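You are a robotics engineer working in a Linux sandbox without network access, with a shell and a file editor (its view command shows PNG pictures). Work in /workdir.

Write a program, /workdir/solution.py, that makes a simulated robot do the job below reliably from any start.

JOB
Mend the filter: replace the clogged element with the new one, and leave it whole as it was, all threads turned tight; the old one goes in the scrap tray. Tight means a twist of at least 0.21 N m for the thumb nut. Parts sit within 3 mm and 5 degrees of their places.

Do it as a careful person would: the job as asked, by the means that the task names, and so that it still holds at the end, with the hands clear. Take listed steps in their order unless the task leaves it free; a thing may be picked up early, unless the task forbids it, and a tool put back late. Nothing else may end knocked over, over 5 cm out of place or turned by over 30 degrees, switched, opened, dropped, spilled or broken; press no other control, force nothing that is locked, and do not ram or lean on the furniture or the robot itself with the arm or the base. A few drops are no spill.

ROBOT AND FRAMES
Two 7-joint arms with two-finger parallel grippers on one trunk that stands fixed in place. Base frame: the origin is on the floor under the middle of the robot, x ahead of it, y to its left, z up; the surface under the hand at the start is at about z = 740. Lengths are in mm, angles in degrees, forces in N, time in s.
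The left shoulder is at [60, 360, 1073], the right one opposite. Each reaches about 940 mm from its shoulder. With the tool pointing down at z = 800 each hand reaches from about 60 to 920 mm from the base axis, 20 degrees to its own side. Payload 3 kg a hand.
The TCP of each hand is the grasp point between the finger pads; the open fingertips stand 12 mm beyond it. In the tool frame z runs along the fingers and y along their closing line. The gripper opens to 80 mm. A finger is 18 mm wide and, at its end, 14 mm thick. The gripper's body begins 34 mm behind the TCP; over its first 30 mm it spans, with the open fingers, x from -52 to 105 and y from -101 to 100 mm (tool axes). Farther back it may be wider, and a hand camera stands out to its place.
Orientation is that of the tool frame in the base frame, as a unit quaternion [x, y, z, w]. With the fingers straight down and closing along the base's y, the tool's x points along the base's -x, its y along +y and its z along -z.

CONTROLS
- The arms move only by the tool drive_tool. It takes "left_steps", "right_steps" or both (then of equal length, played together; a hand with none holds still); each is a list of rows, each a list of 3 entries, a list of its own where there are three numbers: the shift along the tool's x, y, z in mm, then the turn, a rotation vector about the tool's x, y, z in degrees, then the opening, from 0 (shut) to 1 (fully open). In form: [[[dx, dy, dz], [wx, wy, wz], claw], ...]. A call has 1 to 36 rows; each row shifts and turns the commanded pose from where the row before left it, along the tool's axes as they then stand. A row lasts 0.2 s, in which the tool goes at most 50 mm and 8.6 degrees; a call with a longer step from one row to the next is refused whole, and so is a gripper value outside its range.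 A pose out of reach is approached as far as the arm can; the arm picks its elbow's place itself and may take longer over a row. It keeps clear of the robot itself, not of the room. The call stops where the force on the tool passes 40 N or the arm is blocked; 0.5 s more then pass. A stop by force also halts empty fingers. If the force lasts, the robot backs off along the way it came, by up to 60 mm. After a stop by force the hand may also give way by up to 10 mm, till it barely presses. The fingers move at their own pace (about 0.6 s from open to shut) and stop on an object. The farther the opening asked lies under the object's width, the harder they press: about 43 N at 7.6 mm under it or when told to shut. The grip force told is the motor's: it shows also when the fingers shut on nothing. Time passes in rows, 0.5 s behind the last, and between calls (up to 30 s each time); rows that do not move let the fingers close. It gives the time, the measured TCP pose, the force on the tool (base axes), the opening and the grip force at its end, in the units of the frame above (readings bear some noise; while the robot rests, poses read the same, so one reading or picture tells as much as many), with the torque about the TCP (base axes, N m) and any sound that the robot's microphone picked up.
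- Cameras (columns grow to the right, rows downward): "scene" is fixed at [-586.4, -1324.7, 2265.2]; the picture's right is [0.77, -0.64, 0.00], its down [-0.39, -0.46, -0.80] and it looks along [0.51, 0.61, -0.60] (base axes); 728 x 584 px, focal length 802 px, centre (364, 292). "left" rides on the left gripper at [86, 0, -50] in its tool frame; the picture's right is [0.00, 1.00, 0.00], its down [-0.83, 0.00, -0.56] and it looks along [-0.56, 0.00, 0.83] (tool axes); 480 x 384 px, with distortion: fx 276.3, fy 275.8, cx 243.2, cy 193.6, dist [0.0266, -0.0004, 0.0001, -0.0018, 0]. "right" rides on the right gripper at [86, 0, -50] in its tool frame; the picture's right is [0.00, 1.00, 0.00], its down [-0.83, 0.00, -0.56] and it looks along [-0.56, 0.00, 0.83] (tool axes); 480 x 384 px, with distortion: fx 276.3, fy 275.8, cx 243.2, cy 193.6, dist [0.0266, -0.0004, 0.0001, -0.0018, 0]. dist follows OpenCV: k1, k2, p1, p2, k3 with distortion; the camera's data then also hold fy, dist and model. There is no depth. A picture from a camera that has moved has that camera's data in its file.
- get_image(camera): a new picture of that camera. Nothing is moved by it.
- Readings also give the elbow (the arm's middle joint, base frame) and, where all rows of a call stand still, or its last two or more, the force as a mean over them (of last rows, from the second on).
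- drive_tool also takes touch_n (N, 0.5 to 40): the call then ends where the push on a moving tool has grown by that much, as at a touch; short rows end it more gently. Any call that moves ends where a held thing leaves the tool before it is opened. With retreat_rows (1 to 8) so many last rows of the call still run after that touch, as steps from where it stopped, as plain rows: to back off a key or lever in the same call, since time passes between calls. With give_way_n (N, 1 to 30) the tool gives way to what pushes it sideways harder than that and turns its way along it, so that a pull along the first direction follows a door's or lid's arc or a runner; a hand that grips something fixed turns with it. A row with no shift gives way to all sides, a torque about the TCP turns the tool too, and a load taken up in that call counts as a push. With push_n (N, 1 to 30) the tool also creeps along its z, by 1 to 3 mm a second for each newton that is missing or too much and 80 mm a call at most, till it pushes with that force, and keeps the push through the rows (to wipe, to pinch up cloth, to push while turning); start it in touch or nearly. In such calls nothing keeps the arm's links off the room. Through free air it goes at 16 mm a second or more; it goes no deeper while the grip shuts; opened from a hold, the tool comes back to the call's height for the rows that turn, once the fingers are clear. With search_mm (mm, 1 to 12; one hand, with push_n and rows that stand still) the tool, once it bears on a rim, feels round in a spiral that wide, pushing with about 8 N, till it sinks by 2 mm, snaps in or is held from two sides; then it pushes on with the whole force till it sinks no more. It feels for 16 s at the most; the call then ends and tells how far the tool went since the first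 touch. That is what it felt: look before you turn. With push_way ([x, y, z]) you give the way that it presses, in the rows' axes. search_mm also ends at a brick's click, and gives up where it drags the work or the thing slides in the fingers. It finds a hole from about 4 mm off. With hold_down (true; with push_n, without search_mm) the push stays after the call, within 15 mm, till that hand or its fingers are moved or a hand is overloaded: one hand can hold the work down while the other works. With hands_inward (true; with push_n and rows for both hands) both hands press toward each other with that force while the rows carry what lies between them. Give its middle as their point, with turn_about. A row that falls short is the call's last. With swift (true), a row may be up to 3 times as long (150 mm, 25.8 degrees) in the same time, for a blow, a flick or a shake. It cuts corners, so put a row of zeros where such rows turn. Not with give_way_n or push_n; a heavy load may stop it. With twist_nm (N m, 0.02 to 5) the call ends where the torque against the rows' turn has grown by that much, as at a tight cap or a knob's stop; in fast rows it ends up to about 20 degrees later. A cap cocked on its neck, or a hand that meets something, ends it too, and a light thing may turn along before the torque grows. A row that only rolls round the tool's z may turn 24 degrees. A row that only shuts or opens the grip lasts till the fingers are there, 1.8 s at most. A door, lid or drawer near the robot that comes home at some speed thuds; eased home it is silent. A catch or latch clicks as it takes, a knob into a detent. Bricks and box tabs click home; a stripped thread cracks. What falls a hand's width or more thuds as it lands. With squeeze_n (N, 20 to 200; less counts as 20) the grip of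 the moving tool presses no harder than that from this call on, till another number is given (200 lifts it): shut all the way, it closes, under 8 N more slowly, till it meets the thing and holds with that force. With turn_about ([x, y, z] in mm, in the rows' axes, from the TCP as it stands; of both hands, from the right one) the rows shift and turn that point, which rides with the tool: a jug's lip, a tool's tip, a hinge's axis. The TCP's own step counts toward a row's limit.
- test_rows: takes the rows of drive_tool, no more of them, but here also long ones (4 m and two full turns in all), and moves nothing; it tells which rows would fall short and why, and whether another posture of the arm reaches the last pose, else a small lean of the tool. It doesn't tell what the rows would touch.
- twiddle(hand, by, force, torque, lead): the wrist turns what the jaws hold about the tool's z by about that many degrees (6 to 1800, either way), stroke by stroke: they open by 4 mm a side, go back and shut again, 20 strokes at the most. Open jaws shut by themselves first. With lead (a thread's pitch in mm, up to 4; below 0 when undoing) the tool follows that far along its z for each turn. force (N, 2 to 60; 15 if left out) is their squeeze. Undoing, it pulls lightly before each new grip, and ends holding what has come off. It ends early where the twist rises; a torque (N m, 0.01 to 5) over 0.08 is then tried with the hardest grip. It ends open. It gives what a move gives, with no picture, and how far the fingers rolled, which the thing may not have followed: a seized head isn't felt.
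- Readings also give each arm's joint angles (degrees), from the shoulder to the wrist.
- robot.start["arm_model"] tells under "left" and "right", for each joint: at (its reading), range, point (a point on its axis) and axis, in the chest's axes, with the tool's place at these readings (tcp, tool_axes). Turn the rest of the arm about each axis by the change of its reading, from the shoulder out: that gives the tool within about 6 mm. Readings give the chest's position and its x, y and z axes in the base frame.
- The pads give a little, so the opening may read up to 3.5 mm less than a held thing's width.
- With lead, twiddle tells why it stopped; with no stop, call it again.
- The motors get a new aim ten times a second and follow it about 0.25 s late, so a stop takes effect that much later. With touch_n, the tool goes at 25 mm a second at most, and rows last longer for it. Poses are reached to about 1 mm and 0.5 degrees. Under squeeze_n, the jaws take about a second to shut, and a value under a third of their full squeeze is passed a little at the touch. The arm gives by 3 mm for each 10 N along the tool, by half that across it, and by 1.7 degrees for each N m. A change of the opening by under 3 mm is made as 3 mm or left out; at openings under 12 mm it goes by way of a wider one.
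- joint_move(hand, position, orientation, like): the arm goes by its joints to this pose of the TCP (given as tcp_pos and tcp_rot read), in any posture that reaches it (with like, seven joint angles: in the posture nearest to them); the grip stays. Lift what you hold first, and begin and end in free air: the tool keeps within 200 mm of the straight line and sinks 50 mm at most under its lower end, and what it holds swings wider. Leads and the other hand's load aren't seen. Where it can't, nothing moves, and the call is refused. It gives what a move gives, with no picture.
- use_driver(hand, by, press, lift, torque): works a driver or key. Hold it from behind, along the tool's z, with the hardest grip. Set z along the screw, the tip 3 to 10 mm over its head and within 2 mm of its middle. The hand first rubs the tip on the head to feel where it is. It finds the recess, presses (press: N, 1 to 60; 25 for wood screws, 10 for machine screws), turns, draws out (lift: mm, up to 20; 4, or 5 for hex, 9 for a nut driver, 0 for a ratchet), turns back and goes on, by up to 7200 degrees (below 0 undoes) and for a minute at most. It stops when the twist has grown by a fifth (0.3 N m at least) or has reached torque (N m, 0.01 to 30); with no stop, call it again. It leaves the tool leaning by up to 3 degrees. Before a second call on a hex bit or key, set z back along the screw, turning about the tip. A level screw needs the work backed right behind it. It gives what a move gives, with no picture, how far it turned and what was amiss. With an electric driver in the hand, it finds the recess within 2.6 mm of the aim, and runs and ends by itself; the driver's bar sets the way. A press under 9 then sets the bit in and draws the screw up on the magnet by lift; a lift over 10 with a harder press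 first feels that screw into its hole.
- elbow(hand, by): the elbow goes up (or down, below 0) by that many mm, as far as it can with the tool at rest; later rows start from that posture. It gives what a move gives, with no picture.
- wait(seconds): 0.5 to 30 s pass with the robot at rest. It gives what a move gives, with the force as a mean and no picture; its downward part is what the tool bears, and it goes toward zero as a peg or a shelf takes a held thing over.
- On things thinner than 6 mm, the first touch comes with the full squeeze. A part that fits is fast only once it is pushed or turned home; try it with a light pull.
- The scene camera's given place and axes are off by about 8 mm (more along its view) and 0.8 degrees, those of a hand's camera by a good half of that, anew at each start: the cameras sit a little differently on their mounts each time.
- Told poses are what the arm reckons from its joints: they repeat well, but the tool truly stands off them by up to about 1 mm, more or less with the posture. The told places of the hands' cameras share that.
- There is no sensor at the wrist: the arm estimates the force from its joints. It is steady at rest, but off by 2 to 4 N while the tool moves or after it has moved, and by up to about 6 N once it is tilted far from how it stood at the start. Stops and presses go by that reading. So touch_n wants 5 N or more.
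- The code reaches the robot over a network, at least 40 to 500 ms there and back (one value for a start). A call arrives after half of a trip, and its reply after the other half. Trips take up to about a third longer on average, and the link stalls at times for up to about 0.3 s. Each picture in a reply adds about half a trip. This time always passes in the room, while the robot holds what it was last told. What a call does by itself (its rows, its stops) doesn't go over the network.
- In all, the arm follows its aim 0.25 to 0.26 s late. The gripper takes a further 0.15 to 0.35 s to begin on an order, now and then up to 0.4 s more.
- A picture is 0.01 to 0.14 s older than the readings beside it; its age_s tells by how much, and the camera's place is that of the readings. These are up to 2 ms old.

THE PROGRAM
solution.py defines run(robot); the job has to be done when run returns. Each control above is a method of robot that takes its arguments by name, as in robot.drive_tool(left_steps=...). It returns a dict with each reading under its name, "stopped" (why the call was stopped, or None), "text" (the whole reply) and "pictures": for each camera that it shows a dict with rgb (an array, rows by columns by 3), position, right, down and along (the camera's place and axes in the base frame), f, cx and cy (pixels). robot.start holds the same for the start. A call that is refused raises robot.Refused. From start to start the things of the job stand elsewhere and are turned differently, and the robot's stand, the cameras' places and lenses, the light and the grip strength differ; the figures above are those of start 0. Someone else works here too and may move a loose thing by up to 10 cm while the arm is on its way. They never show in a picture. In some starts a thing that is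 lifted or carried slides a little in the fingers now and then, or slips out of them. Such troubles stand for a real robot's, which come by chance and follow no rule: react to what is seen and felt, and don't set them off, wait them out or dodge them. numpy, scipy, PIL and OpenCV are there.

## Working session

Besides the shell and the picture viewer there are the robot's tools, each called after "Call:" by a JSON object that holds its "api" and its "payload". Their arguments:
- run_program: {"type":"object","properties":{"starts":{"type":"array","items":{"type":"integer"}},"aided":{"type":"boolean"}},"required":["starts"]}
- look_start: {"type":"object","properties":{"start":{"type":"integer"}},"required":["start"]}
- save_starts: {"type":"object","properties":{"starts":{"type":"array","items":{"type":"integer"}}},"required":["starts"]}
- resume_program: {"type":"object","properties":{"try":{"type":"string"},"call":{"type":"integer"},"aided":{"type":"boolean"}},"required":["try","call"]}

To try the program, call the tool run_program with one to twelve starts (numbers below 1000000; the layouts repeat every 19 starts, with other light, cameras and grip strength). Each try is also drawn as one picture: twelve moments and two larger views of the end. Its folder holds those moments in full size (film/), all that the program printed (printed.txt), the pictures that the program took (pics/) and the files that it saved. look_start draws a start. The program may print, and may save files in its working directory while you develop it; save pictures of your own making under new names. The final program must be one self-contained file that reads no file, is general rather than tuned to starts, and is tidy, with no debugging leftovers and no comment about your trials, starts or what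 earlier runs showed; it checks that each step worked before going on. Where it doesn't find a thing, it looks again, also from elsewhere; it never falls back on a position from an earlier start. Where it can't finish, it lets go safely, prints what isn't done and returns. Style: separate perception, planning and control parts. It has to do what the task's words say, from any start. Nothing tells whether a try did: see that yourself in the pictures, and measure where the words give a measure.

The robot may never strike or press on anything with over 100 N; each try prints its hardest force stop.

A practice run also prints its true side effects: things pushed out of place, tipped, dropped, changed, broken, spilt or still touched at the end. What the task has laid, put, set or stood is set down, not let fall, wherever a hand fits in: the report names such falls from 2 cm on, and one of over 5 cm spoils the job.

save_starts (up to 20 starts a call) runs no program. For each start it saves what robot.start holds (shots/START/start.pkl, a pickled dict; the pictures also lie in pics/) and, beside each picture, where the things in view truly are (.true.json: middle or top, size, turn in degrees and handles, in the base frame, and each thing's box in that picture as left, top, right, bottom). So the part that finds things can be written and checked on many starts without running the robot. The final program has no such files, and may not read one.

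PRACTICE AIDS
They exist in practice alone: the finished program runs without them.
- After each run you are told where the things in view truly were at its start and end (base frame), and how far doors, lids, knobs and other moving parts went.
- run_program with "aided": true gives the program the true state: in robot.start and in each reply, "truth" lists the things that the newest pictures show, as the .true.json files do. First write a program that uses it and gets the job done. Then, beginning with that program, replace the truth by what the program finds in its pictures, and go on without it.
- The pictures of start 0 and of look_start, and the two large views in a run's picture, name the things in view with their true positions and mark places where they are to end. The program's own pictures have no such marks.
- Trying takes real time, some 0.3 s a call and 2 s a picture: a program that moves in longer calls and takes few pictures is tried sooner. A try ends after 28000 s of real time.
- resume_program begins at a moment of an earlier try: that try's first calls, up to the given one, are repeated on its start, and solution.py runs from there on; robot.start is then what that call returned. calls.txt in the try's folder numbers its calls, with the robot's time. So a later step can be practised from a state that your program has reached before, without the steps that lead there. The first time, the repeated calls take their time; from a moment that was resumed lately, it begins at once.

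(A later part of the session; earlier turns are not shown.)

```bash
cd /workdir && for n in 100 101 102 103 104 105 106 107 109 110 111; do echo "== $n"; grep -E "^(DROP|FOUND|PRINT|FREE|PUT_IN_TRAY)" runs/026_start$n/log.txt | grep -v "practice" | cut -c1-110; done
```

```text
== 100
DROP retainer row 3 of 9 [ 59.5 119.7 206.5]
FOUND retainer [ 63. 130.  11.] lean 0 head -39 0.74 ERR [-0.   0.4  1.1] tilt 0
PUT_IN_TRAY clogged element
DROP cover row 4 of 12 [-16.9 222.9 286.9]
FOUND cover [-21. 261.  60.] lean 0 head 10 0.66 ERR [-0.3  0.1  0.7] tilt 0
PRINT The filter is mended, and the clogged element is in the scrap tray.
== 101
DROP thumb nut row 12 of 19 [-59.2 119.8 199.7]
FOUND thumb nut [-60. 114.   8.] lean 0 head -86 0.74 ERR [-0.7  1.1  0.4] tilt 0
DROP cover row 11 of 14 [-60.  320.  183.4]
FOUND cover [-62. 321.  60.] lean 0 head 123 0.72 ERR [-0.5  0.3  0.4] tilt 0
PUT_IN_TRAY clogged element
DROP clogged element row 2 of 9 [  -7.7 -129.2  237. ]
PRINT Stopped: the clogged element is lost. Not done: clogged element in the scrap tray, new element on the fi
== 102
DROP thumb nut row 4 of 10 [ 79.6 159.  174. ]
FOUND thumb nut [ 83. 174.   8.] lean 0 head 115 0.74 ERR [-0.6 -0.6  0.7] tilt 0
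DROP cover row 9 of 13 [ 60.4 299.9 214.4]
FOUND cover [ 60. 301.  60.] lean 0 head -156 0.67 ERR [-0.1 -0.5  0.7] tilt 0
DROP retainer row 16 of 25 [ 90.2  72.2 209.1]
FOUND retainer [85. 69. 11.] lean 0 head -55 0.75 ERR [-0.2 -0.3  1.2] tilt 0
PUT_IN_TRAY clogged element
DROP new element row 5 of 8 [ -1.7  38.  254.2]
FOUND new element [ 32. 195.  27.] lean 90 head 114 0.63 ERR [-0.9 -0.4  0.4] tilt 90
FOUND new element [-61. 179.  35.] lean 0 head -167 0.85 ERR [-0.5  0.3  0.7] tilt 180
DROP retainer row 4 of 8 [ 56.4  46.2 215.2]
FOUND retainer [85. 69. 11.] lean 0 head -67 0.75 ERR [-0.8 -0.6  1.2] tilt 0
DROP cover row 1 of 13 [ 60.1 300.3 251. ]
FOUND cover [ 61. 300.  60.] lean 0 head -164 0.67 ERR [-0.9 -0.3  0.7] tilt 0
DROP thumb nut row 7 of 10 [ 17.2  34.9 208.2]
FOUND thumb nut [ 27. 154.   8.] lean 0 head -38 0.74 ERR [-0.5 -0.3  0.7] tilt 180
PRINT thumb nut: it slides over the thread, so it is upside down
FOUND thumb nut [ 14. 249.   8.] lean 180 head 60 0.74 ERR [-0.2  0.1  0.7] tilt 180
FOUND thumb nut [ 22. 213.  13.] lean 90 head 112 0.55 ERR [-0.1 -1.9 -2.3] tilt 90
FOUND thumb nut [ 17. 209.   8.] lean 0 head -23 0.77 ERR [-0.9  0.2  0.7] tilt 0
PRINT The filter is mended, and the clogged element is in the scrap tray.
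== 103
DROP thumb nut row 5 of 19 [-29.9  59.5 208. ]
FOUND thumb nut [-96.  56.   8.] lean 0 head -140 0.72 ERR [ 0.8  1.  -0.1] tilt 0
DROP cover row 5 of 14 [-46.7 248.9 285. ]
FOUND cover [-51. 254.  60.] lean 0 head 12 0.70 ERR [ 0.4  0.6 -0.1] tilt 0
PUT_IN_TRAY clogged element
FOUND clogged element [ 20. 362.  35.] lean 0 head 167 0.89 ERR [ 0.5  1.2 -0.1] tilt 0
PRINT clogged element: it slipped out of the fingers
FOUND clogged element [ 22. 356.  35.] lean 0 head 120 0.86 ERR [ 0.4  0.5 -0.1] tilt 0
PUT_IN_TRAY clogged element
DROP new element row 10 of 16 [ 19.2 440.  191.5]
FOUND new element [ 10. 407.  35.] lean 0 head -156 0.83 ERR [-0.4  1.5 -0.1] tilt 0
DROP retainer row 7 of 9 [ -0.4  -0.5 222.6]
FOUND retainer [-101.   85.   20.] lean 29 head 88 0.73 ERR [ 0.3  1.5 -0.2] tilt 30
PRINT retainer: it slipped out of the fingers
FOUND retainer [-48. 130.  11.] lean 0 head -160 0.73 ERR [0.2 0.9 0.4] tilt 0
DROP cover row 5 of 12 [-37.4 182.6 292. ]
FOUND cover [-110.  138.   40.] lean 91 head -151 0.53 ERR [ 0.9  0.2 -1.5] tilt 90
FOUND cover [-22. 199.  60.] lean 0 head 84 0.71 ERR [ 0.3  0.8 -0.1] tilt 0
PRINT cover: it slipped out of the fingers
FOUND cover [149. 176.  40.] lean 91 head -76 0.50 ERR [ 0.1  1.7 -1.5] tilt 90
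FREE cover
PRINT cover: the hand can't get at it there
FOUND cover [100. 178.  40.] lean 92 head -69 0.49 ERR [ 0.3  1.8 -0.6] tilt 90
FREE cover
PRINT cover: the hand can't get at it there
FOUND cover [ 54. 212.  39.] lean 91 head -64 0.50 ERR [ 0.6  1.  -0.6] tilt 90
FOUND cover [  2. 162.  60.] lean 0 head 147 0.70 ERR [ 0.5  1.1 -0.1] tilt 0
PRINT The filter is mended, and the clogged element is in the scrap tray.
== 104
DROP thumb nut row 2 of 11 [  0.1 148.2 177.2]
FOUND thumb nut [  2. 144.  76.] lean 3 head -33 0.72 ERR [ 0.1  0.8 -0.4] tilt 0
DROP cover row 3 of 14 [ -0.2 189.8 284.8]
FOUND cover [ 29. 220.  40.] lean 91 head 47 0.41 ERR [ 1.2  0.7 -0.2] tilt 90
FOUND cover [  0. 381.  60.] lean 0 head 137 0.73 ERR [0.6 1.  1.2] tilt 0
DROP retainer row 4 of 9 [ 59.7 119.9 168.7]
FOUND retainer [ 59. 121.  10.] lean 0 head -41 0.75 ERR [0.2 0.5 1.7] tilt 0
PUT_IN_TRAY clogged element
DROP clogged element row 7 of 9 [  51.4 -169.3  132.2]
FOUND clogged element [  -1. -171.   31.] lean 90 head -1 0.59 ERR [0.8 0.2 1.1] tilt 90
DROP retainer row 2 of 9 [ 58.6 120.3 211.9]
FOUND retainer [ 52. 119.  11.] lean 180 head -10 0.65 ERR [0.6 1.1 1.7] tilt 180
FOUND retainer [-60. 221.  15.] lean 125 head 178 0.61 ERR [0.9 1.1 1. ] tilt 125
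FOUND retainer [-53. 223.  10.] lean 0 head -73 0.74 ERR [0.8 0.7 1.7] tilt 0
DROP cover row 5 of 14 [ -0.5 266.6 273.5]
FOUND cover [  8. 258.  60.] lean 0 head 151 0.74 ERR [0.6 0.9 1.2] tilt 0
DROP thumb nut row 6 of 11 [ -0.9 112.  189. ]
FOUND thumb nut [ -2. 127.   8.] lean 0 head -152 0.74 ERR [0.7 1.4 1.2] tilt 0
PRINT The filter is mended, and the clogged element is in the scrap tray.
== 105
DROP cover row 10 of 12 [100.6 220.3 152.1]
FOUND cover [100. 220.  60.] lean 0 head -82 0.71 ERR [0.5 0.5 0.6] tilt 0
DROP retainer row 6 of 11 [-19.3 240.1 156.8]
FOUND retainer [-21. 244.  11.] lean 0 head -44 0.78 ERR [0.5 0.2 1.1] tilt 0
PUT_IN_TRAY clogged element
DROP clogged element row 5 of 9 [  -6.6 -161.1  198.4]
FOUND clogged element [  -7. -164.   39.] lean 0 head 64 0.93 ERR [0.4 0.8 0.7] tilt 0
PUT_IN_TRAY clogged element
DROP new element row 3 of 10 [-114.2  156.6  222.8]
FOUND new element [-110.  186.   35.] lean 0 head -46 0.79 ERR [-0.3  0.3  0.6] tilt 0
DROP retainer row 6 of 11 [ -8.8 104.7 196.2]
FOUND retainer [-53. 184.  11.] lean 0 head -53 0.77 ERR [ 0.5 -0.4  1.1] tilt 0
DROP cover row 1 of 12 [ 99.9 219.8 250.4]
FOUND cover [103. 220.  60.] lean 0 head -64 0.70 ERR [0.5 0.1 0.7] tilt 0
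PRINT The filter is mended, and the clogged element is in the scrap tray.
== 106
DROP thumb nut row 2 of 10 [ 63.8 128.1 183.2]
FOUND thumb nut [63. 64.  8.] lean 0 head -112 0.72 ERR [-0.9 -0.3  0.4] tilt 0
DROP cover row 9 of 13 [ 80.7 299.9 213.7]
FOUND cover [-24. 303.  40.] lean 90 head 178 0.65 ERR [ 0.3 -1.2 -1. ] tilt 90
FREE cover
PRINT cover: the hand can't get at it there
FOUND cover [ 64. 322.  39.] lean 90 head -172 0.65 ERR [ 0.5 -1.3 -0.1] tilt 90
FREE cover
PRINT cover: the hand can't get at it there
FOUND cover [ 67. 337.  40.] lean 90 head -174 0.66 ERR [ 0.3 -1.5 -0.1] tilt 90
FREE cover
PRINT cover: the hand can't get at it there
FOUND cover [ 75. 359.  40.] lean 90 head -179 0.67 ERR [ 0.5 -0.7 -0.1] tilt 90
FREE cover
PRINT cover: blocked by the new element
FREE cover
PRINT cover: the hand can't get at it there
FOUND cover [ 96. 379.  40.] lean 90 head 179 0.65 ERR [ 0.1 -1.  -0.1] tilt 90
PRINT cover: the hand met something on its way down
FOUND cover [102. 375.  40.] lean 90 head -173 0.66 ERR [ 1.  -1.1 -0.9] tilt 90
FOUND cover [ 79. 320.  60.] lean 0 head -172 0.76 ERR [ 0.1 -0.9  0.4] tilt 0
DROP retainer row 8 of 10 [ 59.8 159.9  57.6]
FOUND retainer [ 63. 161.  10.] lean 0 head -65 0.77 ERR [-0.2 -0.8  0.9] tilt 0
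PUT_IN_TRAY clogged element
DROP new element row 8 of 10 [  0.5  -0.3 258.5]
FOUND new element [-51. 178.  35.] lean 0 head -7 0.81 ERR [-0.2 -0.4  0.3] tilt 180
PRINT The filter is mended, and the clogged element is in the scrap tray.
== 107
DROP cover row 2 of 13 [-29.4 149.9 296.1]
FOUND cover [-40. 121.  40.] lean 90 head -169 0.51 ERR [ 0.4  0.6 -1.4] tilt 90
FOUND cover [-60. 300.  60.] lean 0 head 151 0.74 ERR [-0.1  0.6  0. ] tilt 0
DROP retainer row 3 of 10 [-60.6 100.2 207.4]
FOUND retainer [-40. 100.  11.] lean 0 head -85 0.73 ERR [0.4 1.  0.5] tilt 0
PUT_IN_TRAY clogged element
DROP clogged element row 3 of 9 [  -9.3 -158.   231.6]
FOUND clogged element [ -10. -179.   31.] lean 91 head 89 0.65 ERR [-0.5  1.7 -0. ] tilt 90
DROP new element row 3 of 9 [ 49.3 128.8 247.7]
FOUND new element [ 56. 180.  35.] lean 0 head -179 0.83 ERR [0.2 1.7 0. ] tilt 0
DROP retainer row 6 of 8 [  0.   -0.2 222.5]
FOUND retainer [-50. -74.  15.] lean 127 head 134 0.51 ERR [-0.4  0.7  0.9] tilt 128
FOUND retainer [-66. 463.  11.] lean 180 head 143 0.65 ERR [-0.4  1.3  0.6] tilt 180
PRINT retainer: the hand met something on its way down
FOUND retainer [-66. 463.  11.] lean 180 head 177 0.64 ERR [-0.5  1.2  0.6] tilt 180
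FOUND retainer [-41. 474.  15.] lean 127 head -85 0.62 ERR [0.1 1.7 0.9] tilt 128
PRINT retainer: the hand met something on its way down
FOUND retainer [-41. 474.  15.] lean 127 head -86 0.62 ERR [-0.1  1.6  0.9] tilt 128
FOUND retainer [-62. 523.  11.] lean 0 head -80 0.73 ERR [-0.3  1.   0.5] tilt 0
DROP cover row 1 of 13 [-61.3 299.9 250.5]
FOUND cover [-59. 301.  60.] lean 0 head 95 0.74 ERR [-0.1  0.4  0.1] tilt 0
DROP thumb nut row 1 of 10 [-61.3 179.8 148.9]
FOUND thumb nut [-59. 187.   8.] lean 0 head 109 0.74 ERR [0.1 1.2 0. ] tilt 0
PRINT The filter is mended, and the clogged element is in the scrap tray.
== 109
DROP thumb nut row 3 of 11 [ 33.1 166.6 181.4]
FOUND thumb nut [ 34. 165.   8.] lean 0 head 174 0.69 ERR [ 1.6  0.4 -0.2] tilt 0
DROP cover row 8 of 13 [ 20.2 299.9 245.8]
FOUND cover [ 17. 300.  60.] lean 0 head 86 0.65 ERR [ 0.7  1.1 -0.2] tilt 0
DROP retainer row 3 of 8 [ 99.4  59.9 169.1]
FOUND retainer [100.  59.  11.] lean 0 head 91 0.70 ERR [ 0.7 -0.5  0.3] tilt 0
PUT_IN_TRAY clogged element
DROP clogged element row 2 of 9 [  -7.2 -128.   236.5]
FOUND clogged element [  -6. -177.   31.] lean 90 head 90 0.64 ERR [ 0.5  0.6 -0.3] tilt 90
PUT_IN_TRAY clogged element
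FOUND clogged element [ -16. -161.   31.] lean 90 head 93 0.62 ERR [ 0.5 -0.7 -0.3] tilt 90
DROP new element row 5 of 8 [ -2.8  32.4 254.9]
FOUND new element [-12. 156.  27.] lean 90 head 96 0.59 ERR [ 1.4  1.7 -0. ] tilt 90
PRINT new element: it slipped out of the fingers
FOUND new element [-11. 155.  27.] lean 90 head 96 0.63 ERR [0.2 0.7 0.9] tilt 90
FOUND new element [139. 445.  35.] lean 0 head -171 0.86 
DROP cover row 5 of 13 [ 12.7 224.6 290.5]
FOUND cover [123. 520.  40.] lean 91 head -111 0.55 ERR [ 0.8  1.  -1.5] tilt 90
PRINT cover: it slipped out of the fingers
FOUND cover [114. 462.  40.] lean 91 head -109 0.50 ERR [ 0.6  0.6 -1.4] tilt 90
FOUND cover [-39. 240.  60.] lean 0 head 71 0.70 ERR [ 0.2  0.4 -0.2] tilt 0
PRINT thumb nut: it slipped out of the fingers
FOUND thumb nut [121. 256.   8.] lean 0 head 154 0.68 ERR [ 1.2  0.3 -0.2] tilt 180
PRINT thumb nut: it slipped out of the fingers
FOUND thumb nut [41. 83.  8.] lean 0 head 63 0.67 ERR [ 0.8  0.4 -0.2] tilt 180
PRINT thumb nut: it slides over the thread, so it is upside down
FOUND thumb nut [  6. 235.   8.] lean 180 head 165 0.68 ERR [ 0.5  0.4 -0.2] tilt 180
FOUND thumb nut [ -7. 220.  13.] lean 90 head 14 0.44 ERR [ 0.2 -0.  -3.2] tilt 90
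FOUND thumb nut [ -1. 222.   8.] lean 0 head -55 0.65 ERR [ 0.2  0.3 -0.2] tilt 0
PRINT The filter is mended, and the clogged element is in the scrap tray.
== 110
DROP cover row 10 of 14 [100.1 339.6 214.8]
FOUND cover [ 99. 341.  60.] lean 0 head 133 0.73 ERR [0.1 0.6 1. ] tilt 0
PUT_IN_TRAY clogged element
DROP clogged element row 6 of 9 [  -7.4 -162.6  165.8]
FOUND clogged element [  -8. -162.   39.] lean 0 head 115 0.92 ERR [0.6 0.7 1. ] tilt 0
PUT_IN_TRAY clogged element
DROP new element row 1 of 10 [-27.4 183.6 192. ]
FOUND new element [-42. 172.  35.] lean 0 head 137 0.79 ERR [-0.3 -0.2  0.9] tilt 0
DROP cover row 3 of 14 [ 89.5 307.1 262.9]
FOUND cover [ 98. 343.  60.] lean 0 head 152 0.73 ERR [-0.3  0.9  0.9] tilt 0
PRINT cover: it slipped out of the fingers
FOUND cover [ 98. 342.  60.] lean 0 head 147 0.73 ERR [-0.1  0.4  0.9] tilt 0
PRINT cover: it slipped out of the fingers
FOUND cover [ 32. 301.  40.] lean 90 head 104 0.60 ERR [ 0.4  0.5 -0.3] tilt 90
PRINT cover: it isn't where it should be
FOUND cover [ 11. 281.  60.] lean 0 head 130 0.72 ERR [-0.2  0.4  0.9] tilt 0
DROP thumb nut row 3 of 9 [ 59.2 120.7 179.9]
FOUND thumb nut [ 62. 122.   8.] lean 0 head 144 0.72 ERR [-0.1  0.1  0.9] tilt 0
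PRINT The filter is mended, and the clogged element is in the scrap tray.
== 111
DROP cover row 9 of 12 [ 19.3 239.2 183. ]
FOUND cover [ 18. 240.  60.] lean 0 head 114 0.67 ERR [-0.8  0.1 -0.1] tilt 0
PUT_IN_TRAY clogged element
DROP clogged element row 2 of 13 [ -4.5 -71.2 246.2]
FOUND clogged element [ -39. -177.   39.] lean 0 head 5 0.82 ERR [-0.8  0.7 -0.1] tilt 180
PUT_IN_TRAY clogged element
DROP retainer row 3 of 9 [ 79.9 121.3 212. ]
FOUND retainer [79. 22. 11.] lean 180 head 113 0.61 ERR [ 0.1 -0.1  0.4] tilt 180
FOUND retainer [ 99. 439.  15.] lean 127 head -0 0.64 ERR [0.1 0.  0.9] tilt 128
FOUND retainer [ 48. 447.  10.] lean 0 head -47 0.69 ERR [-0.5  0.4  0.4] tilt 0
DROP cover row 3 of 12 [ 18.1 239.3 281.6]
FOUND cover [ 50. 408.  40.] lean 91 head 12 0.50 ERR [ 0.5 -0.1 -1.5] tilt 90
PRINT cover: the hand met something on its way down
FOUND cover [ 43. 412.  40.] lean 91 head 5 0.52 ERR [-0.   0.  -0.5] tilt 90
FOUND cover [ 29. 236.  60.] lean 0 head 127 0.67 ERR [-0.4  0.1 -0.1] tilt 0
PRINT The filter is mended, and the clogged element is in the scrap tray.
```

```bash
cd /workdir && grep -E "^(DROP|FOUND|PRINT|FREE|PUT_)" runs/026_start108/log.txt | cut -c1-130 | head -50; cat runs/026_start105/printed.txt | tail -5; ls runs/026_start105
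```

```text
PUT_ON_BENCH thumb nut
PUT_ON_BENCH cover
PUT_ON_BENCH retainer
DROP retainer row 8 of 12 [ -0.1 158.9 119.6]
PRINT retainer: it slipped out of the fingers (practice)
FOUND retainer [ -1. 161.  10.] lean 0 head -62 0.71 ERR [-1.1 -0.6  2.1] tilt 0
PUT_IN_TRAY clogged element
DROP clogged element row 2 of 11 [ -5.5 -93.2 242.6]
PRINT clogged element: it slipped out of the fingers (practice)
FOUND clogged element [-100.  -72.   25.] lean 90 head -12 0.48 ERR [-0.9 -0.7  0.2] tilt 90
PUT_IN_TRAY clogged element
PUT_ON_BENCH clogged element
FOUND clogged element [-61. 441.  27.] lean 90 head 105 0.70 ERR [-1.  -1.5  1.3] tilt 90
PUT_IN_TRAY clogged element
PUT_ON_BENCH clogged element
FOUND clogged element [-61. 441.  27.] lean 90 head 78 0.66 ERR [-1.5 -0.6  2.3] tilt 90
PUT_IN_TRAY clogged element
PUT_ON_BENCH clogged element
FOUND clogged element [-61. 441.  27.] lean 90 head 79 0.66 ERR [-1.8 -0.1  2.3] tilt 90
PUT_IN_TRAY clogged element
PUT_ON_BENCH clogged element
FOUND clogged element [-66. 441.  27.] lean 90 head 79 0.70 ERR [-1.  -0.9  1.2] tilt 90
PUT_IN_TRAY clogged element
PUT_ON_BENCH clogged element
FOUND clogged element [-62. 441.  27.] lean 90 head 78 0.71 ERR [-1.6 -1.2  1.2] tilt 90
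PUT_IN_TRAY clogged element
PUT_ON_BENCH clogged element
FOUND clogged element [-62. 441.  27.] lean 90 head 65 0.70 ERR [-1.9 -0.4  1.2] tilt 90
PUT_IN_TRAY clogged element
PUT_ON_BENCH clogged element
FOUND clogged element [-58. 441.  27.] lean 90 head 65 0.71 ERR [-1.5 -0.6  1.3] tilt 90
PUT_IN_TRAY clogged element
PUT_ON_BENCH clogged element
FOUND clogged element [-61. 441.  27.] lean 90 head 65 0.73 ERR [-1.4 -0.3  1.3] tilt 90
PUT_IN_TRAY clogged element
PUT_ON_BENCH clogged element
FOUND clogged element [-62. 442.  27.] lean 90 head 65 0.72 ERR [-1.9 -0.3  1.2] tilt 90
PUT_IN_TRAY clogged element
PUT_ON_BENCH clogged element
FOUND clogged element [-60. 441.  27.] lean 90 head 65 0.72 ERR [-1.9 -0.5  1.3] tilt 90
PUT_IN_TRAY clogged element
PUT_ON_BENCH clogged element
FOUND clogged element [-60. 441.  27.] lean 90 head 65 0.72 ERR [-1.2 -0.4  1.3] tilt 90
PUT_IN_TRAY clogged element
PUT_ON_BENCH clogged element
FOUND clogged element [-60. 440.  27.] lean 90 head 65 0.71 ERR [-1.4 -1.   1.3] tilt 90
PUT_IN_TRAY clogged element
PUT_ON_BENCH clogged element
FOUND clogged element [-60. 440.  27.] lean 90 head 65 0.72 ERR [-1.3 -0.5  1.3] tilt 90
PUT_IN_TRAY clogged element
The filter is mended, and the clogged element is in the scrap tray.
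calls.txt
film
film.png
log.txt
pics
printed.txt
rec.pkl
solution.py
```

```bash
cd /workdir && awk '/BRING cover on the filter/{f=1} f' runs/026_start103/log.txt | grep -v "look$" | cut -c1-210 | sed -e 's/ e \[[^]]*\]//' -e 's/ j \[[^]]*\]//' | head -150 | grep -v "believe\|INSPECT" | awk 'NR>12' | head -100
```

```text
  #230 t568.8 drive 2  [ 686.8  110.1 1051.8] y-58 t0 F [-1.9 -0.3  0.4] o 45.3 
SEARCH cover
  #231 t571.2 drive 8  [ 618.6  106.  1020.8] y3 t-0 F [-1.6 -1.7  0.7] o 45.3 
  #233 t574.5 drive 13  [ 692.9  178.  1019.4] y-95 t-0 F [-1.5 -1.2  1.3] o 45.3 
  #235 t581.8 drive 3  [604.2 180.5 976.5] y-95 t-0 F [-1.2  1.3  2. ] o 45.3 
  #237 t585.2 drive 13  [559.4 137.5 976.8] y3 t-0 F [-2.  -0.8  2.2] o 45.3 
FOUND cover [-110.  138.   40.] lean 91 head -151 0.53 ERR [ 0.9  0.2 -1.5] tilt 90
APPROACH cover
  #239 t593.1 drive 21  [552.6 111.1 858.1] y-151 t65 F [-0.7 -0.2 -0.5] o 60.3 
  #241 t594.1 drive 1  [552.  111.5 835.5] y-151 t65 F [-0.2 -2.3  0.6] o 60.3 
  #242 t596.6 drive 10 {'touch_n': 10} [552.  111.6 790.4] y-151 t65 F [-1.  -0.7 -0.3] o 60.3 
  #243 t598.5 drive 2  [551.9 111.7 790.4] y-151 t65 F [-1.3 -0.7 -0.2] o 29.1 
  #244 t599.3 drive 1 {'touch_n': 20} [552.  112.1 794.3] y-151 t65 F [-1.4  0.7 -2.3] o 29.1 
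  #245 t600.4 drive 2  [552.2 111.4 829.3] y-151 t65 F [-0.1 -1.5 -2.6] o 29.1 
PUT_ON_BENCH cover
  #246 t604.1 drive 14  [689.5 199.8 899.3] y-143 t-26 F [-0.2 -1.5  0.9] o 27.5 
  inhand cover d [0. 0. 6.] tilt -25.4->-25.4 0.40 ERR [ 1.2  1.2 -1.5] tilt 3
  #248 t605.1 drive 1  [691.8 201.9 904.5] y-143 t-25 F [-0.9 -2.2 -1.3] o 27.5 
  #249 t607.5 drive 10 {'touch_n': 7.0} [692.2 201.9 869.8] y-143 t-25 F [-0.6 -0.9  1.7] o 27.5 stopped in row 9 TOUCH
  #250 t608.9 drive 2  [692.2 202.  869.7] y-143 t-25 F [-1.1 -0.4  2.1] o 41.5 
  #251 t610.1 drive 3  [691.6 202.1 945.5] y-143 t-25 F [-2.5 -0.2  1. ] o 41.5 
SEARCH cover
  #253 t614.9 drive 20  [ 622.5  187.7 1020.3] y11 t-0 F [-0.6 -3.2  0.4] o 41.5 
  #255 t618.3 drive 13  [ 687.   269.9 1019.7] y-87 t-0 F [-2.4 -0.9  1.1] o 41.5 
  #257 t624.6 drive 1  [685.  240.5 997.3] y-87 t-0 F [-0.2 -0.9  2.1] o 41.5 
  #259 t628.1 drive 13  [647.6 192.9 997.3] y11 t0 F [-0.4  0.3  2.8] o 41.5 
FOUND cover [-22. 199.  60.] lean 0 head 84 0.71 ERR [ 0.3  0.8 -0.1] tilt 0
APPROACH cover
  #261 t632.7 drive 2  [686.9 200.2 937.8] y11 t0 F [-1.3 -1.   0.5] o 59.5 
  #263 t633.6 drive 1  [687.4 199.  912. ] y11 t0 F [-1.9 -1.7  2.5] o 59.5 
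  #264 t636.2 drive 10 {'touch_n': 10} [686.9 199.2 866.3] y11 t0 F [-0.9  0.4  2.8] o 59.5 
  #265 t637.6 drive 2  [687.1 199.  866.2] y11 t0 F [-1.1 -0.1  3. ] o 29.6 
  #266 t638.4 drive 1 {'touch_n': 20} [686.9 199.5 870.6] y11 t0 F [-2.7  0.1 -0.9] o 29.6 
  #267 t639.3 drive 2  [686.6 199.2 906.5] y11 t0 F [-1.1 -2.8 -1.2] o 29.6 
PUT_ON_ROD cover
  #268 t640.9 drive 11  [ 686.6  199.1 1055.8] y11 t0 F [-1.  -0.7  0.9] o 0.0 stopped in row 5 the held thing left the tool heard: thud
PRINT cover: it slipped out of the fingers
  #269 t642.3 drive 2  [ 686.7  198.7 1056. ] y11 t0 F [-1.4 -0.8  1.4] o 42.0 
SEARCH cover
  #270 t643.5 drive 2  [ 618.1  186.3 1020.4] y11 t0 F [ 0.8 -0.2  0.7] o 42.0 
  #272 t646.8 drive 13  [ 683.7  268.7 1020.3] y-88 t-0 F [-1.1 -0.3  0.7] o 42.0 
  #274 t654.7 drive 6  [831.4 205.2 976.6] y-44 t0 F [-2.3  1.4  0.3] o 42.0 
  #276 t657.3 drive 9  [824.5 159.  976.4] y26 t-0 F [-1.9 -1.3  0.6] o 42.0 
FOUND cover [149. 176.  40.] lean 91 head -76 0.50 ERR [ 0.1  1.7 -1.5] tilt 90
APPROACH cover
FREE cover
  #278 t663.6 drive 2  [824.4 158.9 976.9] y26 t-0 F [-1.3 -0.5  1. ] o 0.0 
  #279 t671.3 drive 35  [915.5 144.9 906.1] y-166 t40 F [-1.9  0.8 -1.8] o 0.0 
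  #280 t674.9 drive 15 {'touch_n': 10} [915.4 144.5 835.1] y-166 t40 F [-0.1 -2.   1.4] o 0.0 
  #281 t679.6 drive 20 {'touch_n': 20} [828.4 195.  834.8] y-166 t40 F [-1.1 -2.7  2.1] o 0.0 
  #282 t684.4 drive 21 {'touch_n': 20} [914.3 144.7 834.5] y-166 t40 F [-1.7  0.1  1. ] o 0.0 
  #283 t685.5 drive 3  [914.3 145.  903.4] y-166 t40 F [ 0.5 -1.2  0.9] o 0.0 
PRINT cover: the hand can't get at it there
  #284 t687.3 drive 2  [914.4 144.9 904.1] y-166 t40 F [-0.8 -0.9  1.8] o 42.1 
  #285 t688.7 drive 4  [914.4 144.9 948.9] y-166 t40 F [-1.6  0.8 -0.3] o 42.1 
SEARCH cover
  #286 t696.3 drive 34  [ 703.3  211.7 1020.7] y14 t0 F [-2.2 -0.6 -0.1] o 42.1 
  #288 t699.7 drive 13  [ 763.6  297.  1019.6] y-84 t-0 F [-0.6 -2.   0.4] o 42.1 
  #290 t705.8 drive 3  [806.4 222.  977.7] y-86 t0 F [-2.8 -1.6  1.1] o 42.1 
  #292 t709.2 drive 13  [768.4 171.9 977.5] y12 t-0 F [-0.7  0.3  1.4] o 42.1 
FOUND cover [100. 178.  40.] lean 92 head -69 0.49 ERR [ 0.3  1.8 -0.6] tilt 90
APPROACH cover
FREE cover
  #294 t714.7 drive 2  [768.4 171.8 977. ] y11 t-0 F [-0.7 -0.7  1.6] o 0.0 
  #295 t716.2 drive 4  [866.8 120.1 882.2] y1 t-20 F [-0.1 -0.9 -0.2] o 0.0 
  #296 t719.6 drive 14 {'touch_n': 10} [867.4 120.7 812. ] y1 t-20 F [-1.1 -0.9  1.7] o 0.0 
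  #297 t722.9 drive 14 {'touch_n': 20} [818.5 170.3 813.2] y1 t-20 F [ 1.7 -1.8 -0.9] o 0.0 
  #298 t726.3 drive 14 {'touch_n': 20} [866.8 120.  812.8] y1 t-20 F [-1.3 -2.1 -1.9] o 0.0 
  #299 t727.5 drive 3  [867.3 120.4 881.2] y1 t-20 F [-1.  -2.4 -0.2] o 0.0 
PRINT cover: the hand can't get at it there
  #300 t728.9 drive 2  [867.5 120.2 882.2] y1 t-20 F [-0.7 -0.4 -0.2] o 42.1 
  #301 t730.4 drive 5  [867.3 120.4 949.4] y1 t-20 F [-2.5 -1.3 -1.4] o 42.1 
SEARCH cover
  #302 t732.3 drive 6  [ 692.   210.8 1019.6] y14 t-0 F [-1.9 -0.9  0.5] o 42.1 
  #304 t735.8 drive 13  [ 752.6  296.9 1019.8] y-84 t0 F [-1.  -1.5  1.3] o 42.1 
  #306 t742.3 drive 2  [759.6 256.2 977.2] y-85 t0 F [-1.  -0.3  0.8] o 42.1 
  #308 t745.7 drive 13  [723.8 204.9 976.6] y14 t-0 F [0.7 0.  0.8] o 42.1 
FOUND cover [ 54. 212.  39.] lean 91 head -64 0.50 ERR [ 0.6  1.  -0.6] tilt 90
APPROACH cover
  #310 t750.9 drive 10  [787.  163.2 864.3] y-64 t15 F [-2.6  1.3  0.4] o 60.1 
  #312 t752.0 drive 1  [788.  161.3 838.7] y-64 t15 F [-0.9 -0.6  1.3] o 60.1 
  #313 t754.6 drive 10 {'touch_n': 10} [787.8 161.2 793.5] y-64 t15 F [ 0.8 -0.7  2.1] o 60.1 
  #314 t756.0 drive 2  [787.9 161.4 793.3] y-64 t15 F [ 0.5 -0.7  2.1] o 29.0 
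  #315 t757.5 drive 1 {'touch_n': 20} [787.9 161.1 798. ] y-64 t15 F [-1.2 -0.9 -2.3] o 29.0 
  #316 t758.5 drive 2  [787.7 161.3 833. ] y-64 t15 F [-0.5 -0.3 -1.9] o 28.9 
PUT_ON_BENCH cover
  #317 t763.9 drive 19  [686.5 204.8 899.7] y-59 t-77 F [-1.8  0.1  0.4] o 27.7 
  inhand cover d [ 0. -0.  0.] tilt -77.1->-77.1 0.17 ERR [-5.4 10.9 -2. ] tilt 16
  #319 t765.7 drive 1  [686.1 206.2 900.1] y-59 t-77 F [-1.  -1.7  0.5] o 27.7 
  #320 t767.9 drive 10 {'touch_n': 7.0} [686.9 205.2 872.8] y-59 t-77 F [-1.9 -1.8  2.4] o 27.6 stopped in row 8 TOUCH
  #321 t769.3 drive 2  [686.9 205.3 872.7] y-59 t-77 F [-1.  -1.2  0.8] o 41.6 
  #322 t770.5 drive 3  [686.4 205.5 947.5] y-59 t-77 F [-1.4  1.   0.2] o 41.6 
SEARCH cover
  #324 t773.2 drive 10  [ 686.5  206.4 1109.7] y-59 t-0 F [-1.3 -0.7  0.5] o 41.6 
  #325 t775.2 joint 0 {'position': [686.70625, 205.57031249999997, 1109.8575179451886], 'orientation': [0.49408172680880835, 0.8694153390198461, -0.00022936819094328918, 0.0004036097930140521], 'like': [13.8396
  #326 t777.6 drive 9  [ 622.5  187.7 1019.3] y11 t-0 F [-0.1 -0.1  1.2] o 41.6 
  #328 t781.0 drive 13  [ 686.3  270.2 1020.4] y-87 t-0 F [-2.1 -2.7  1.5] o 41.6 
  #330 t787.5 drive 2  [710.6 203.4 996.8] y-90 t0 F [-0.2  1.4  1.9] o 41.6 
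  #332 t790.9 drive 13  [670.3 156.7 996.7] y8 t-0 F [-0.1 -1.2  1. ] o 41.6 
FOUND cover [  2. 162.  60.] lean 0 head 147 0.70 ERR [ 0.5  1.1 -0.1] tilt 0
```

```bash
cd /workdir && awk '/#332 /{f=1} f' runs/026_start103/log.txt | grep -v "look$" | cut -c1-230 | sed -e 's/ e \[[^]]*\]//' -e 's/ j \[[^]]*\]//' | head -50; grep -n "heard" runs/026_start103/log.txt | cut -c1-30,150-300; grep -l "bowl" runs/*/film.png 2>/dev/null | head -1; ls runs/026_start103/pics | tail -40 | grep png | tr '\n' ' '
```

```text
  #332 t790.9 drive 13  [670.3 156.7 996.7] y8 t-0 F [-0.1 -1.2  1. ] o 41.6 
  believe cover True [  1.9 161.5   0. ] lean 0 0.70 ERR [ 0.5  1.1 -0.1] tilt 0 [(0.7, 0), (0.7, 0), (0.66, 1), (0.65, 1)]
  believe scrap tray False [(0.27, 0), (0.22, 0)] {'name': 'scrap tray', 'centre': [700.0, -160.0, 767.0], 'size': [110.0, 140.0, 35.0], 'yaw': -90.0, 'tilt': 0, 'foot_top_z': [750.0, 785.0]}
FOUND cover [  2. 162.  60.] lean 0 head 147 0.70 ERR [ 0.5  1.1 -0.1] tilt 0
APPROACH cover
  #334 t797.2 drive 2  [711.9 162.3 936.4] y8 t-0 F [-0.8 -1.1  0.1] o 59.6 
  believe cover True [  0.7 160.9   0. ] lean 0 0.69 ERR [-0.6  0.5 -0.1] tilt 0 [(0.69, 0)]
  #336 t798.1 drive 1  [711.  161.4 912.9] y8 t-0 F [-1.1 -0.8 -0.1] o 59.6 
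  #337 t800.7 drive 10 {'touch_n': 10} [710.9 162.  866.8] y8 t-0 F [-1.  -2.1  2.4] o 59.6 
  #338 t802.5 drive 2  [710.8 161.9 866.8] y8 t-0 F [-1.7 -1.3  2.5] o 29.7 
  #339 t803.3 drive 1 {'touch_n': 20} [710.6 162.2 871.2] y8 t-0 F [-2.1  0.3  0. ] o 29.7 
  #340 t804.3 drive 2  [710.4 161.9 906.9] y8 t-0 F [-1.6  0.5 -1.7] o 29.7 
PUT_ON_ROD cover
  #341 t807.0 drive 10  [ 710.7    1.6 1066.8] y10 t-0 F [-0.6 -0.3 -0.4] o 29.7 
  inhand cover d [-0.  0.  0.] tilt -0.1->-0.1 0.63 ERR [-0.8  0.3 -0.1] tilt 1
  #343 t808.0 drive 1  [ 710.6    1.  1057. ] y10 t-0 F [-0.9 -0.6  0. ] o 29.7 
  #344 t815.2 drive 32 {'touch_n': 7.0} [710.6   0.2 906.7] y10 t-0 F [-1.4 -1.2  2.4] o 29.7 stopped in row 32 TOUCH
  #345 t816.6 drive 2  [710.8   1.1 906.9] y10 t-0 F [-3.1 -1.9  0.8] o 43.7 
  #346 t817.8 drive 3  [710.9   0.9 976.7] y10 t-0 F [-0.4 -2.5  0.4] o 43.7 
  believe cover True [ 0.1  0.  40. ] lean 0 0.95 ERR [-1.2  0.6 -0.1] tilt 0 [(0.95, 0), (0.95, 0), (0.2, 0)]
TIGHTEN
BRING thumb nut on the filter
APPROACH thumb nut
  #348 t820.5 drive 9  [614.3  57.8 835.8] y-32 t0 F [-1.3 -0.1  3. ] o 59.7 
  believe thumb nut True [-102.2   54.8    0. ] lean 0 0.60 ERR [-0.5  0.3 -0.1] tilt 0 [(0.6, 0)]
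  believe thumb nut True [-102.    54.7    0. ] lean 0 0.57 ERR [-0.3  0.3 -0.1] tilt 0 [(0.57, 0)]
  #351 t822.3 drive 1  [606.8  56.1 809.8] y-32 t0 F [-1.7 -2.4  1. ] o 59.7 
  #352 t825.4 drive 9 {'touch_n': 10} [607.3  56.2 764.8] y-32 t0 F [-0.6 -2.   0.8] o 59.7 
  #353 t827.3 drive 2  [607.3  56.2 764.8] y-32 t0 F [-0.7 -2.   0.9] o 30.1 
  #354 t828.1 drive 1 {'touch_n': 20} [607.2  56.1 769.9] y-32 t0 F [-1.  -0.9  0.5] o 30.1 
  #355 t829.0 drive 2  [606.7  56.1 805.1] y-32 t0 F [-0.6 -0.9 -1.1] o 30.1 
PUT_ON_ROD thumb nut
  #356 t831.5 drive 9  [708.5   1.1 964.7] y-37 t0 F [-3.8 -0.3  0.6] o 30.1 
  inhand thumb nut d [0. 0. 0.] tilt 0.2->0.2 0.40 ERR [-0.8  0.6 -0.2] tilt 0
  #358 t832.5 drive 1  [708.6   1.2 955.1] y-37 t0 F [-0.3  0.8  3.6] o 30.1 
  #359 t834.9 drive 7 {'touch_n': 7.0} [708.4   1.3 931.3] y-37 t0 F [1.1 0.3 3.2] o 30.0 stopped in row 7 TOUCH
  #360 t838.5 drive 15 {'push_n': 5, 'twist_nm': 0.5} [711.7   0.8 931. ] y-157 t0 F [ 9.2 -5.5  3.7] o 30.0 
  #361 t839.5 drive 2 {'touch_n': 6} [711.7   0.8 931. ] y-157 t1 F [-1.4 -0.7  0.8] o 30.0 stopped in row 2 TOUCH
  #362 t840.6 drive 2  [711.8   0.8 931. ] y-157 t1 F [-1.5 -0.9  0.7] o 44.0 
  #363 t841.8 drive 3  [ 711.4    1.1 1000.4] y-157 t0 F [-1.2 -1.   0.9] o 44.0 
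  believe thumb nut True [  0.    0.  165.6] lean 0 0.72 ERR [-0.3  0.6 -0.5] tilt 0 [(0.72, 0), (0.72, 0)]
APPROACH thumb nut
  #365 t843.3 drive 1  [ 710.2    0.6 1000.8] y-158 t-0 F [ 0.4 -0.8  0.4] o 60.0 
  believe thumb nut True [ -0.   -0.  165.5] lean 0 0.72 ERR [-0.4  0.5 -0.5] tilt 0 [(0.72, 0), (0.71, 0)]
  #367 t844.4 drive 1  [709.7   0.5 975.3] y-158 t-0 F [-1.9 -1.   1.4] o 60.0 
  #368 t846.7 drive 9 {'touch_n': 10} [710.    1.1 931. ] y-158 t-0 F [-3.2  0.2  2.6] o 60.0 
  #369 t912.1 twidd 0 {'by': 1800, 'force': 20, 'lead': 1.0, 'torque': 0.3} [709.8   0.6 926.7] y122 t0 F [0.3 0.5 0.5] o 47.2  fingers rolled: 980.0 strokes: 6
  #370 t976.4 twidd 0 {'by': 1800, 'force': 20, 'lead': 1.0, 'torque': 0.3} [709.9   0.4 924.8] y121 t-0 F [-1.1 -1.7  0.4] o 47.2  fingers rolled: 900.0 strokes: 6
  #371 t1002.6 twidd 0 {'by': 1800, 'force': 20, 'lead': 1.0, 'torque': 0.3} [710.2  -0.  924.6] y-174 t0 F [-0.7 -0.4  0.1] o 47.2 the twist at the wrist rose to the torque aske
  #372 t1004.1 drive 2  [710.2  -0.  924.6] y-174 t0 F [-0.8 -0.5  0. ] o 44.2 
49:  #40 t247.5 drive 9  [671.
77:  #57 t274.4 drive 9  [ 648
212:  #146 t428.1 drive 14  [7ud
261:  #180 t490.2 drive 9  [70
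336:  #229 t567.4 drive 9  [ 6thud
393:  #268 t640.9 drive 11  [  5 the held thing left the tool heard: thud
332_left.png 334_left.png 337_left.png 339_left.png 341_left.png 348_left.png 353_left.png 357_left.png 359_left.png 362_left.png 364_left.png 366_left.png 373_left.png 378_left.png 380_left.png 381_left.png 389_left.png 396_left.png 398_left.png 411_left.png 
```

```bash
cd /workdir && for f in runs/*/log.txt; do awk -v f=$f '/^PUT_|^BRING/{step=$0} /PRINT.*slipped out of the fingers$/{s=step; w=1} w&&/believe.*True/{print f, "|", s, "|", $0; w=0}' $f; done | sed -e 's/runs\///' -e 's/\/log.txt//' -e 's/ERR.*//' | cut -c1-150
```

```text
015_start0 | PUT_ON_ROD cover |   believe cover True [130.9 201.6  40.6] lean 91 0.56 
015_start1 | BRING thumb nut on the bench |   believe thumb nut True [  0.1   0.1 161.5] lean 0 0.85 
015_start11 | PUT_ON_BENCH retainer |   believe retainer True [ 38.7 279.2   0. ] lean 0 0.71 
015_start11 | BRING clogged element in the scrap tray |   believe clogged element True [-0.5  0.4 47.4] lean 0 0.82 
015_start11 | PUT_ON_ROD cover |   believe cover True [ 96.9 173.5  38.7] lean 90 0.57 
015_start15 | PUT_IN_TRAY clogged element |   believe clogged element True [ 41.9 243.2  -0. ] lean 0 0.90 
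015_start17 | PUT_ON_ROD thumb nut |   believe thumb nut True [-32.3 128.9  -0. ] lean 0 0.76 
015_start5 | PUT_ON_BENCH cover |   believe cover True [-19.6 238.4   0. ] lean 0 0.69 
015_start8 | PUT_ON_BENCH thumb nut |   believe thumb nut True [-57.8 176.4  -0. ] lean 0 0.72 
018_start12 | PUT_ON_ROD retainer |   believe retainer True [-64.3 100.8   0. ] lean 0 0.76 
018_start2 | PUT_ON_ROD cover |   believe cover True [-97.4 203.3  40.3] lean 91 0.53 
018_start2 | PUT_ON_ROD cover |   believe cover True [-37.3 191.5  40.7] lean 91 0.52 
018_start7 | BRING clogged element in the scrap tray |   believe clogged element True [-1.2  0.6 46.9] lean 0 0.86 
025_start19 | PUT_ON_BENCH thumb nut |   believe thumb nut True [ 50.4 107.1   0. ] lean 0 0.73  [(0.73, 0), (0.68, 7), (0.68, 172), (0.66, 173)]
025_start23 | BRING retainer on the filter |   believe retainer True [-21.  277.6   0. ] lean 0 0.76  [(0.76, 0), (0.71, 2), (0.71, 2), (0.7, 2)]
025_start24 | BRING cover on the filter |   believe cover True [-25.6 254.1  39.8] lean 90 0.58  [(0.58, 90), (0.58, 90), (0.55, 90), (0.54, 90)]
026_start103 | PUT_ON_BENCH clogged element |   believe clogged element True [ 21.7 356.   -0. ] lean 0 0.86 
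026_start103 | PUT_ON_BENCH retainer |   believe retainer True [-48.4 130.3   0. ] lean 0 0.73 
026_start103 | PUT_ON_ROD cover |   believe cover True [134.4 234.3  40.9] lean 91 0.50 
026_start109 | PUT_ON_ROD new element |   believe new element True [ -7.5 120.2  26.8] lean 90 0.63 
026_start109 | PUT_ON_BENCH cover |   believe cover True [133.8 518.5  40.5] lean 91 0.50 
026_start109 | PUT_ON_ROD thumb nut |   believe thumb nut True [120.8 255.5   0. ] lean 0 0.68 
026_start109 | PUT_ON_ROD thumb nut |   believe thumb nut True [41.3 82.6  0. ] lean 0 0.67 
026_start110 | PUT_ON_ROD cover |   believe cover True [ 98.1 341.7   0. ] lean 0 0.73 
026_start110 | PUT_ON_ROD cover |   believe cover True [ 46.  242.6  39.8] lean 90 0.60 
```

```bash
cd /workdir && f(){ grep -v "look$" | cut -c1-250 | sed -e 's/ e \[[^]]*\]//' ; }; awk '/BRING clogged/{f=1} f' runs/026_start103/log.txt | f | head -22; echo; awk '/PUT_IN_TRAY/{f=1} f' runs/026_start107/log.txt | f | head -30;  grep "scrap tray" runs/026_start107/log.txt | cut -c1-250 | tail -8
```

```text
BRING clogged element in the scrap tray
APPROACH clogged element
  #80 t317.6 drive 10  [710.3   0.1 952.6] y66 t45 F [-0.8  0.4  0.1] o 79.8 j [17, 46, 3, 72, 44, 73, 67] 
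  believe clogged element True [-0.7 -0.1 47. ] lean 0 0.74 ERR [-1.   0.4 -0.1] tilt 0 [(0.74, 0)]
  #82 t318.7 drive 2  [708.9   0.3 900. ] y66 t45 F [ 0.3 -1.1  1.6] o 79.8 j [17, 50, 4, 72, 45, 69, 64] 
  #83 t321.3 drive 10 {'touch_n': 10} [708.7   0.7 854.3] y66 t45 F [-0.4  0.1  2.1] o 79.8 j [17, 54, 4, 72, 45, 67, 62] 
  #84 t323.2 drive 2  [709.    0.7 854.5] y66 t45 F [-1.5 -0.6  5.7] o 53.1 j [17, 54, 4, 72, 46, 67, 62] 
  #85 t324.0 drive 1 {'touch_n': 20} [708.8   0.5 858.2] y66 t45 F [ 0.6 -0.1 -0.1] o 53.1 j [17, 54, 4, 72, 46, 67, 62] 
  #86 t326.6 drive 10  [ 708.9    0.6 1007.7] y66 t45 F [ 0.6 -1.4  2.4] o 52.5 j [16, 42, 4, 71, 43, 76, 71] 
PUT_IN_TRAY clogged element
PUT_ON_BENCH clogged element
  #87 t332.3 drive 14  [729.2 361.1 841.6] y67 t45 F [-0.8 -1.9  0.1] o 51.9 j [-7, 54, -4, 72, 40, 85, 42] 
  inhand clogged element d [-0.  0.  6.] tilt 44.9->44.9 0.87 ERR [-0.5 -0.9 -4. ] tilt 0
  #89 t333.4 drive 1  [730.2 364.1 845.3] y67 t45 F [ 0.1 -0.8  1.2] o 51.9 j [-8, 54, -4, 71, 40, 86, 42] 
  #90 t335.9 drive 10 {'touch_n': 7.0} [730.8 364.  807.7] y67 t45 F [-0.4 -1.8  3.5] o 51.9 j [-8, 58, -4, 70, 40, 84, 41] stopped in row 10 TOUCH
  #91 t337.1 drive 2  [730.8 364.  807.7] y67 t45 F [-0.3 -1.4  3.6] o 65.9 j [-8, 58, -4, 70, 40, 84, 41] 
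  #92 t338.3 drive 3  [730.8 364.7 881.6] y67 t45 F [-0.2 -0.8  2. ] o 65.9 j [-8, 51, -4, 72, 39, 88, 44] 
  believe clogged element True [ 18.4 360.6  -0. ] lean 0 0.86 ERR [-0.9  0.2 -0.1] tilt 0 [(0.86, 0)]
SEARCH clogged element
  #94 t340.7 drive 8  [ 665.7  331.2 1019.9] y25 t-0 F [ 1.2 -0.7 -0.8] o 65.9 j [11, 13, -9, 110, 2, 58, 26] 
  #96 t344.1 drive 13  [ 708.7  427.2 1020.3] y-73 t-0 F [-1.6 -2.8  1. ] o 65.9 j [-5, 20, -1, 98, 0, 61, -80] 
INSPECT clogged element

PUT_IN_TRAY clogged element
DROP clogged element row 3 of 9 [  -9.3 -158.   231.6]
  #101 t381.9 drive 7  [ 750.2 -107.7  947.8] y-177 t45 F [0.3 2.1 0.1] o 60.2 j [30, 49, 10, 74, -64, 36, -96]  heard: thud
PRINT clogged element: it slipped out of the fingers (practice)
  #102 t383.1 drive 2  [ 750.2 -107.7  947. ] y-177 t45 F [ 0.1  1.9 -0.1] o 68.3 j [30, 49, 10, 74, -64, 36, -96] 
  #103 t383.8 drive 1  [ 749.9 -107.9  949.7] y-177 t45 F [-0.5  1.6 -0.2] o 68.3 j [30, 48, 10, 74, -64, 36, -97] 
SEARCH clogged element
  #104 t391.1 drive 32  [ 681.5  -96.5 1020.4] y-9 t0 F [0.2 1.1 0.9] o 68.3 j [35, 48, 3, 54, -2, 78, 28] 
  #106 t393.4 drive 8  [ 720.8  -44.8 1020.8] y-65 t-0 F [-0.4 -0.3  0.8] o 68.3 j [26, 50, 11, 51, -8, 80, -31] 
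INSPECT clogged element
  #108 t397.3 drive 1  [ 716.6  -54.7 1038.8] y-66 t-0 F [-0.2  0.3 -0.8] o 68.3 j [27, 51, 11, 46, -8, 83, -31] 
  #110 t399.6 drive 7  [ 670.7 -112.8 1038.4] y-10 t-0 F [-0.3  0.4  0.1] o 68.3 j [36, 49, 4, 50, -3, 82, 29] 
  believe clogged element True [ -10.3 -213.8   31.3] lean 91 0.65 ERR [-0.5  1.7 -0. ] tilt 90 [(0.65, 91), (0.64, 91), (0.64, 91), (0.62, 86)]
  believe scrap tray False [(0.17, 0), (0.15, 0)] {'name': 'scrap tray', 'centre': [750.0, -113.0, 767.0], 'size': [110.0, 140.0, 35.0], 'yaw': -90.0, 'tilt': 0, 'foot_top_z': [750.0, 785.0]}
FOUND clogged element [ -10. -179.   31.] lean 91 head 89 0.65 ERR [-0.5  1.7 -0. ] tilt 90
BRING new element on the filter
APPROACH new element
  #112 t409.0 drive 29  [805.  179.1 877.4] y176 t45 F [-0.2  1.5 -1.4] o 79.9 j [23, 46, -20, 93, -66, -7, -100] 
  believe new element True [ 49.8 129.2  -0. ] lean 0 0.87 ERR [-0.9  0.6  0. ] tilt 0 [(0.87, 0)]
  believe new element True [ 49.8 129.7  -0. ] lean 0 0.87 ERR [-0.9  1.1  0. ] tilt 0 [(0.87, 0)]
  #115 t410.0 drive 1  [808.8 178.5 854. ] y175 t45 F [-0.7  1.6 -0.9] o 79.9 j [26, 51, -24, 90, -66, -10, -98] 
  #116 t412.6 drive 10 {'touch_n': 10} [808.6 179.1 808. ] y176 t45 F [-0.7  0.9  0.2] o 79.9 j [32, 60, -34, 87, -61, -16, -93] 
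  #117 t414.9 drive 2  [808.7 179.2 808. ] y175 t45 F [-0.7  1.1  0.1] o 53.2 j [32, 60, -34, 87, -61, -16, -93] 
  #118 t415.6 drive 1 {'touch_n': 20} [808.6 179.4 812.4] y175 t45 F [-0.6  1.2 -0.7] o 53.2 j [32, 59, -33, 87, -62, -15, -93] 
  #119 t416.6 drive 2  [808.  178.9 847.5] y176 t45 F [ 0.4  1.6 -1.2] o 53.2 j [27, 52, -25, 90, -66, -10, -96] 
PUT_ON_ROD new element
DROP new element row 3 of 9 [ 49.3 128.8 247.7]
  #120 t419.5 drive 7  [ 783.5  115.6 1002.2] y177 t45 F [-0.8  1.3  0. ] o 61.3 j [13, 30, 3, 100, -59, 12, -113]  heard: thud
PRINT new element: it slipped out of the fingers (practice)
  #121 t421.4 drive 2  [ 783.3  114.2 1003.2] y177 t45 F [-0.8  1.5  0.4] o 69.4 j [13, 30, 3, 99, -59, 12, -113] 
  believe scrap tray False [(0.36, 0)] {'name': 'scrap tray', 'centre': [750.0, -110.0, 767.0], 'size': [110.0, 140.0, 35.0], 'yaw': -90.0, 'tilt': 0, 'foot_top_z': [750.0, 785.0]}
BRING clogged element in the scrap tray
  believe scrap tray False [(0.17, 0), (0.15, 0)] {'name': 'scrap tray', 'centre': [750.0, -113.0, 767.0], 'size': [110.0, 140.0, 35.0], 'yaw': -90.0, 'tilt': 0, 'foot_top_z': [750.0, 785.0]}
  believe scrap tray False [(0.3, 0), (0.27, 0), (0.25, 0)] {'name': 'scrap tray', 'centre': [750.0, -113.0, 767.0], 'size': [110.0, 140.0, 35.0], 'yaw': -90.0, 'tilt': 0, 'foot_top_z': [750.0, 785.0]}
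  believe scrap tray False [(0.19, 0), (0.12, 0), (0.1, 0)] {'name': 'scrap tray', 'centre': [750.0, -113.0, 767.0], 'size': [110.0, 140.0, 35.0], 'yaw': -90.0, 'tilt': 0, 'foot_top_z': [750.0, 785.0]}
  believe scrap tray False [(0.43, 0), (0.4, 0), (0.35, 0)] {'name': 'scrap tray', 'centre': [814.0, 471.0, 767.0], 'size': [110.0, 140.0, 35.0], 'yaw': -41.0, 'tilt': 0, 'foot_top_z': [750.0, 785.0]}
  believe scrap tray False [(0.08, 0)] {'name': 'scrap tray', 'centre': [814.0, 471.0, 767.0], 'size': [110.0, 140.0, 35.0], 'yaw': -41.0, 'tilt': 0, 'foot_top_z': [750.0, 785.0]}
PRINT The filter is mended, and the clogged element is in the scrap tray.
```

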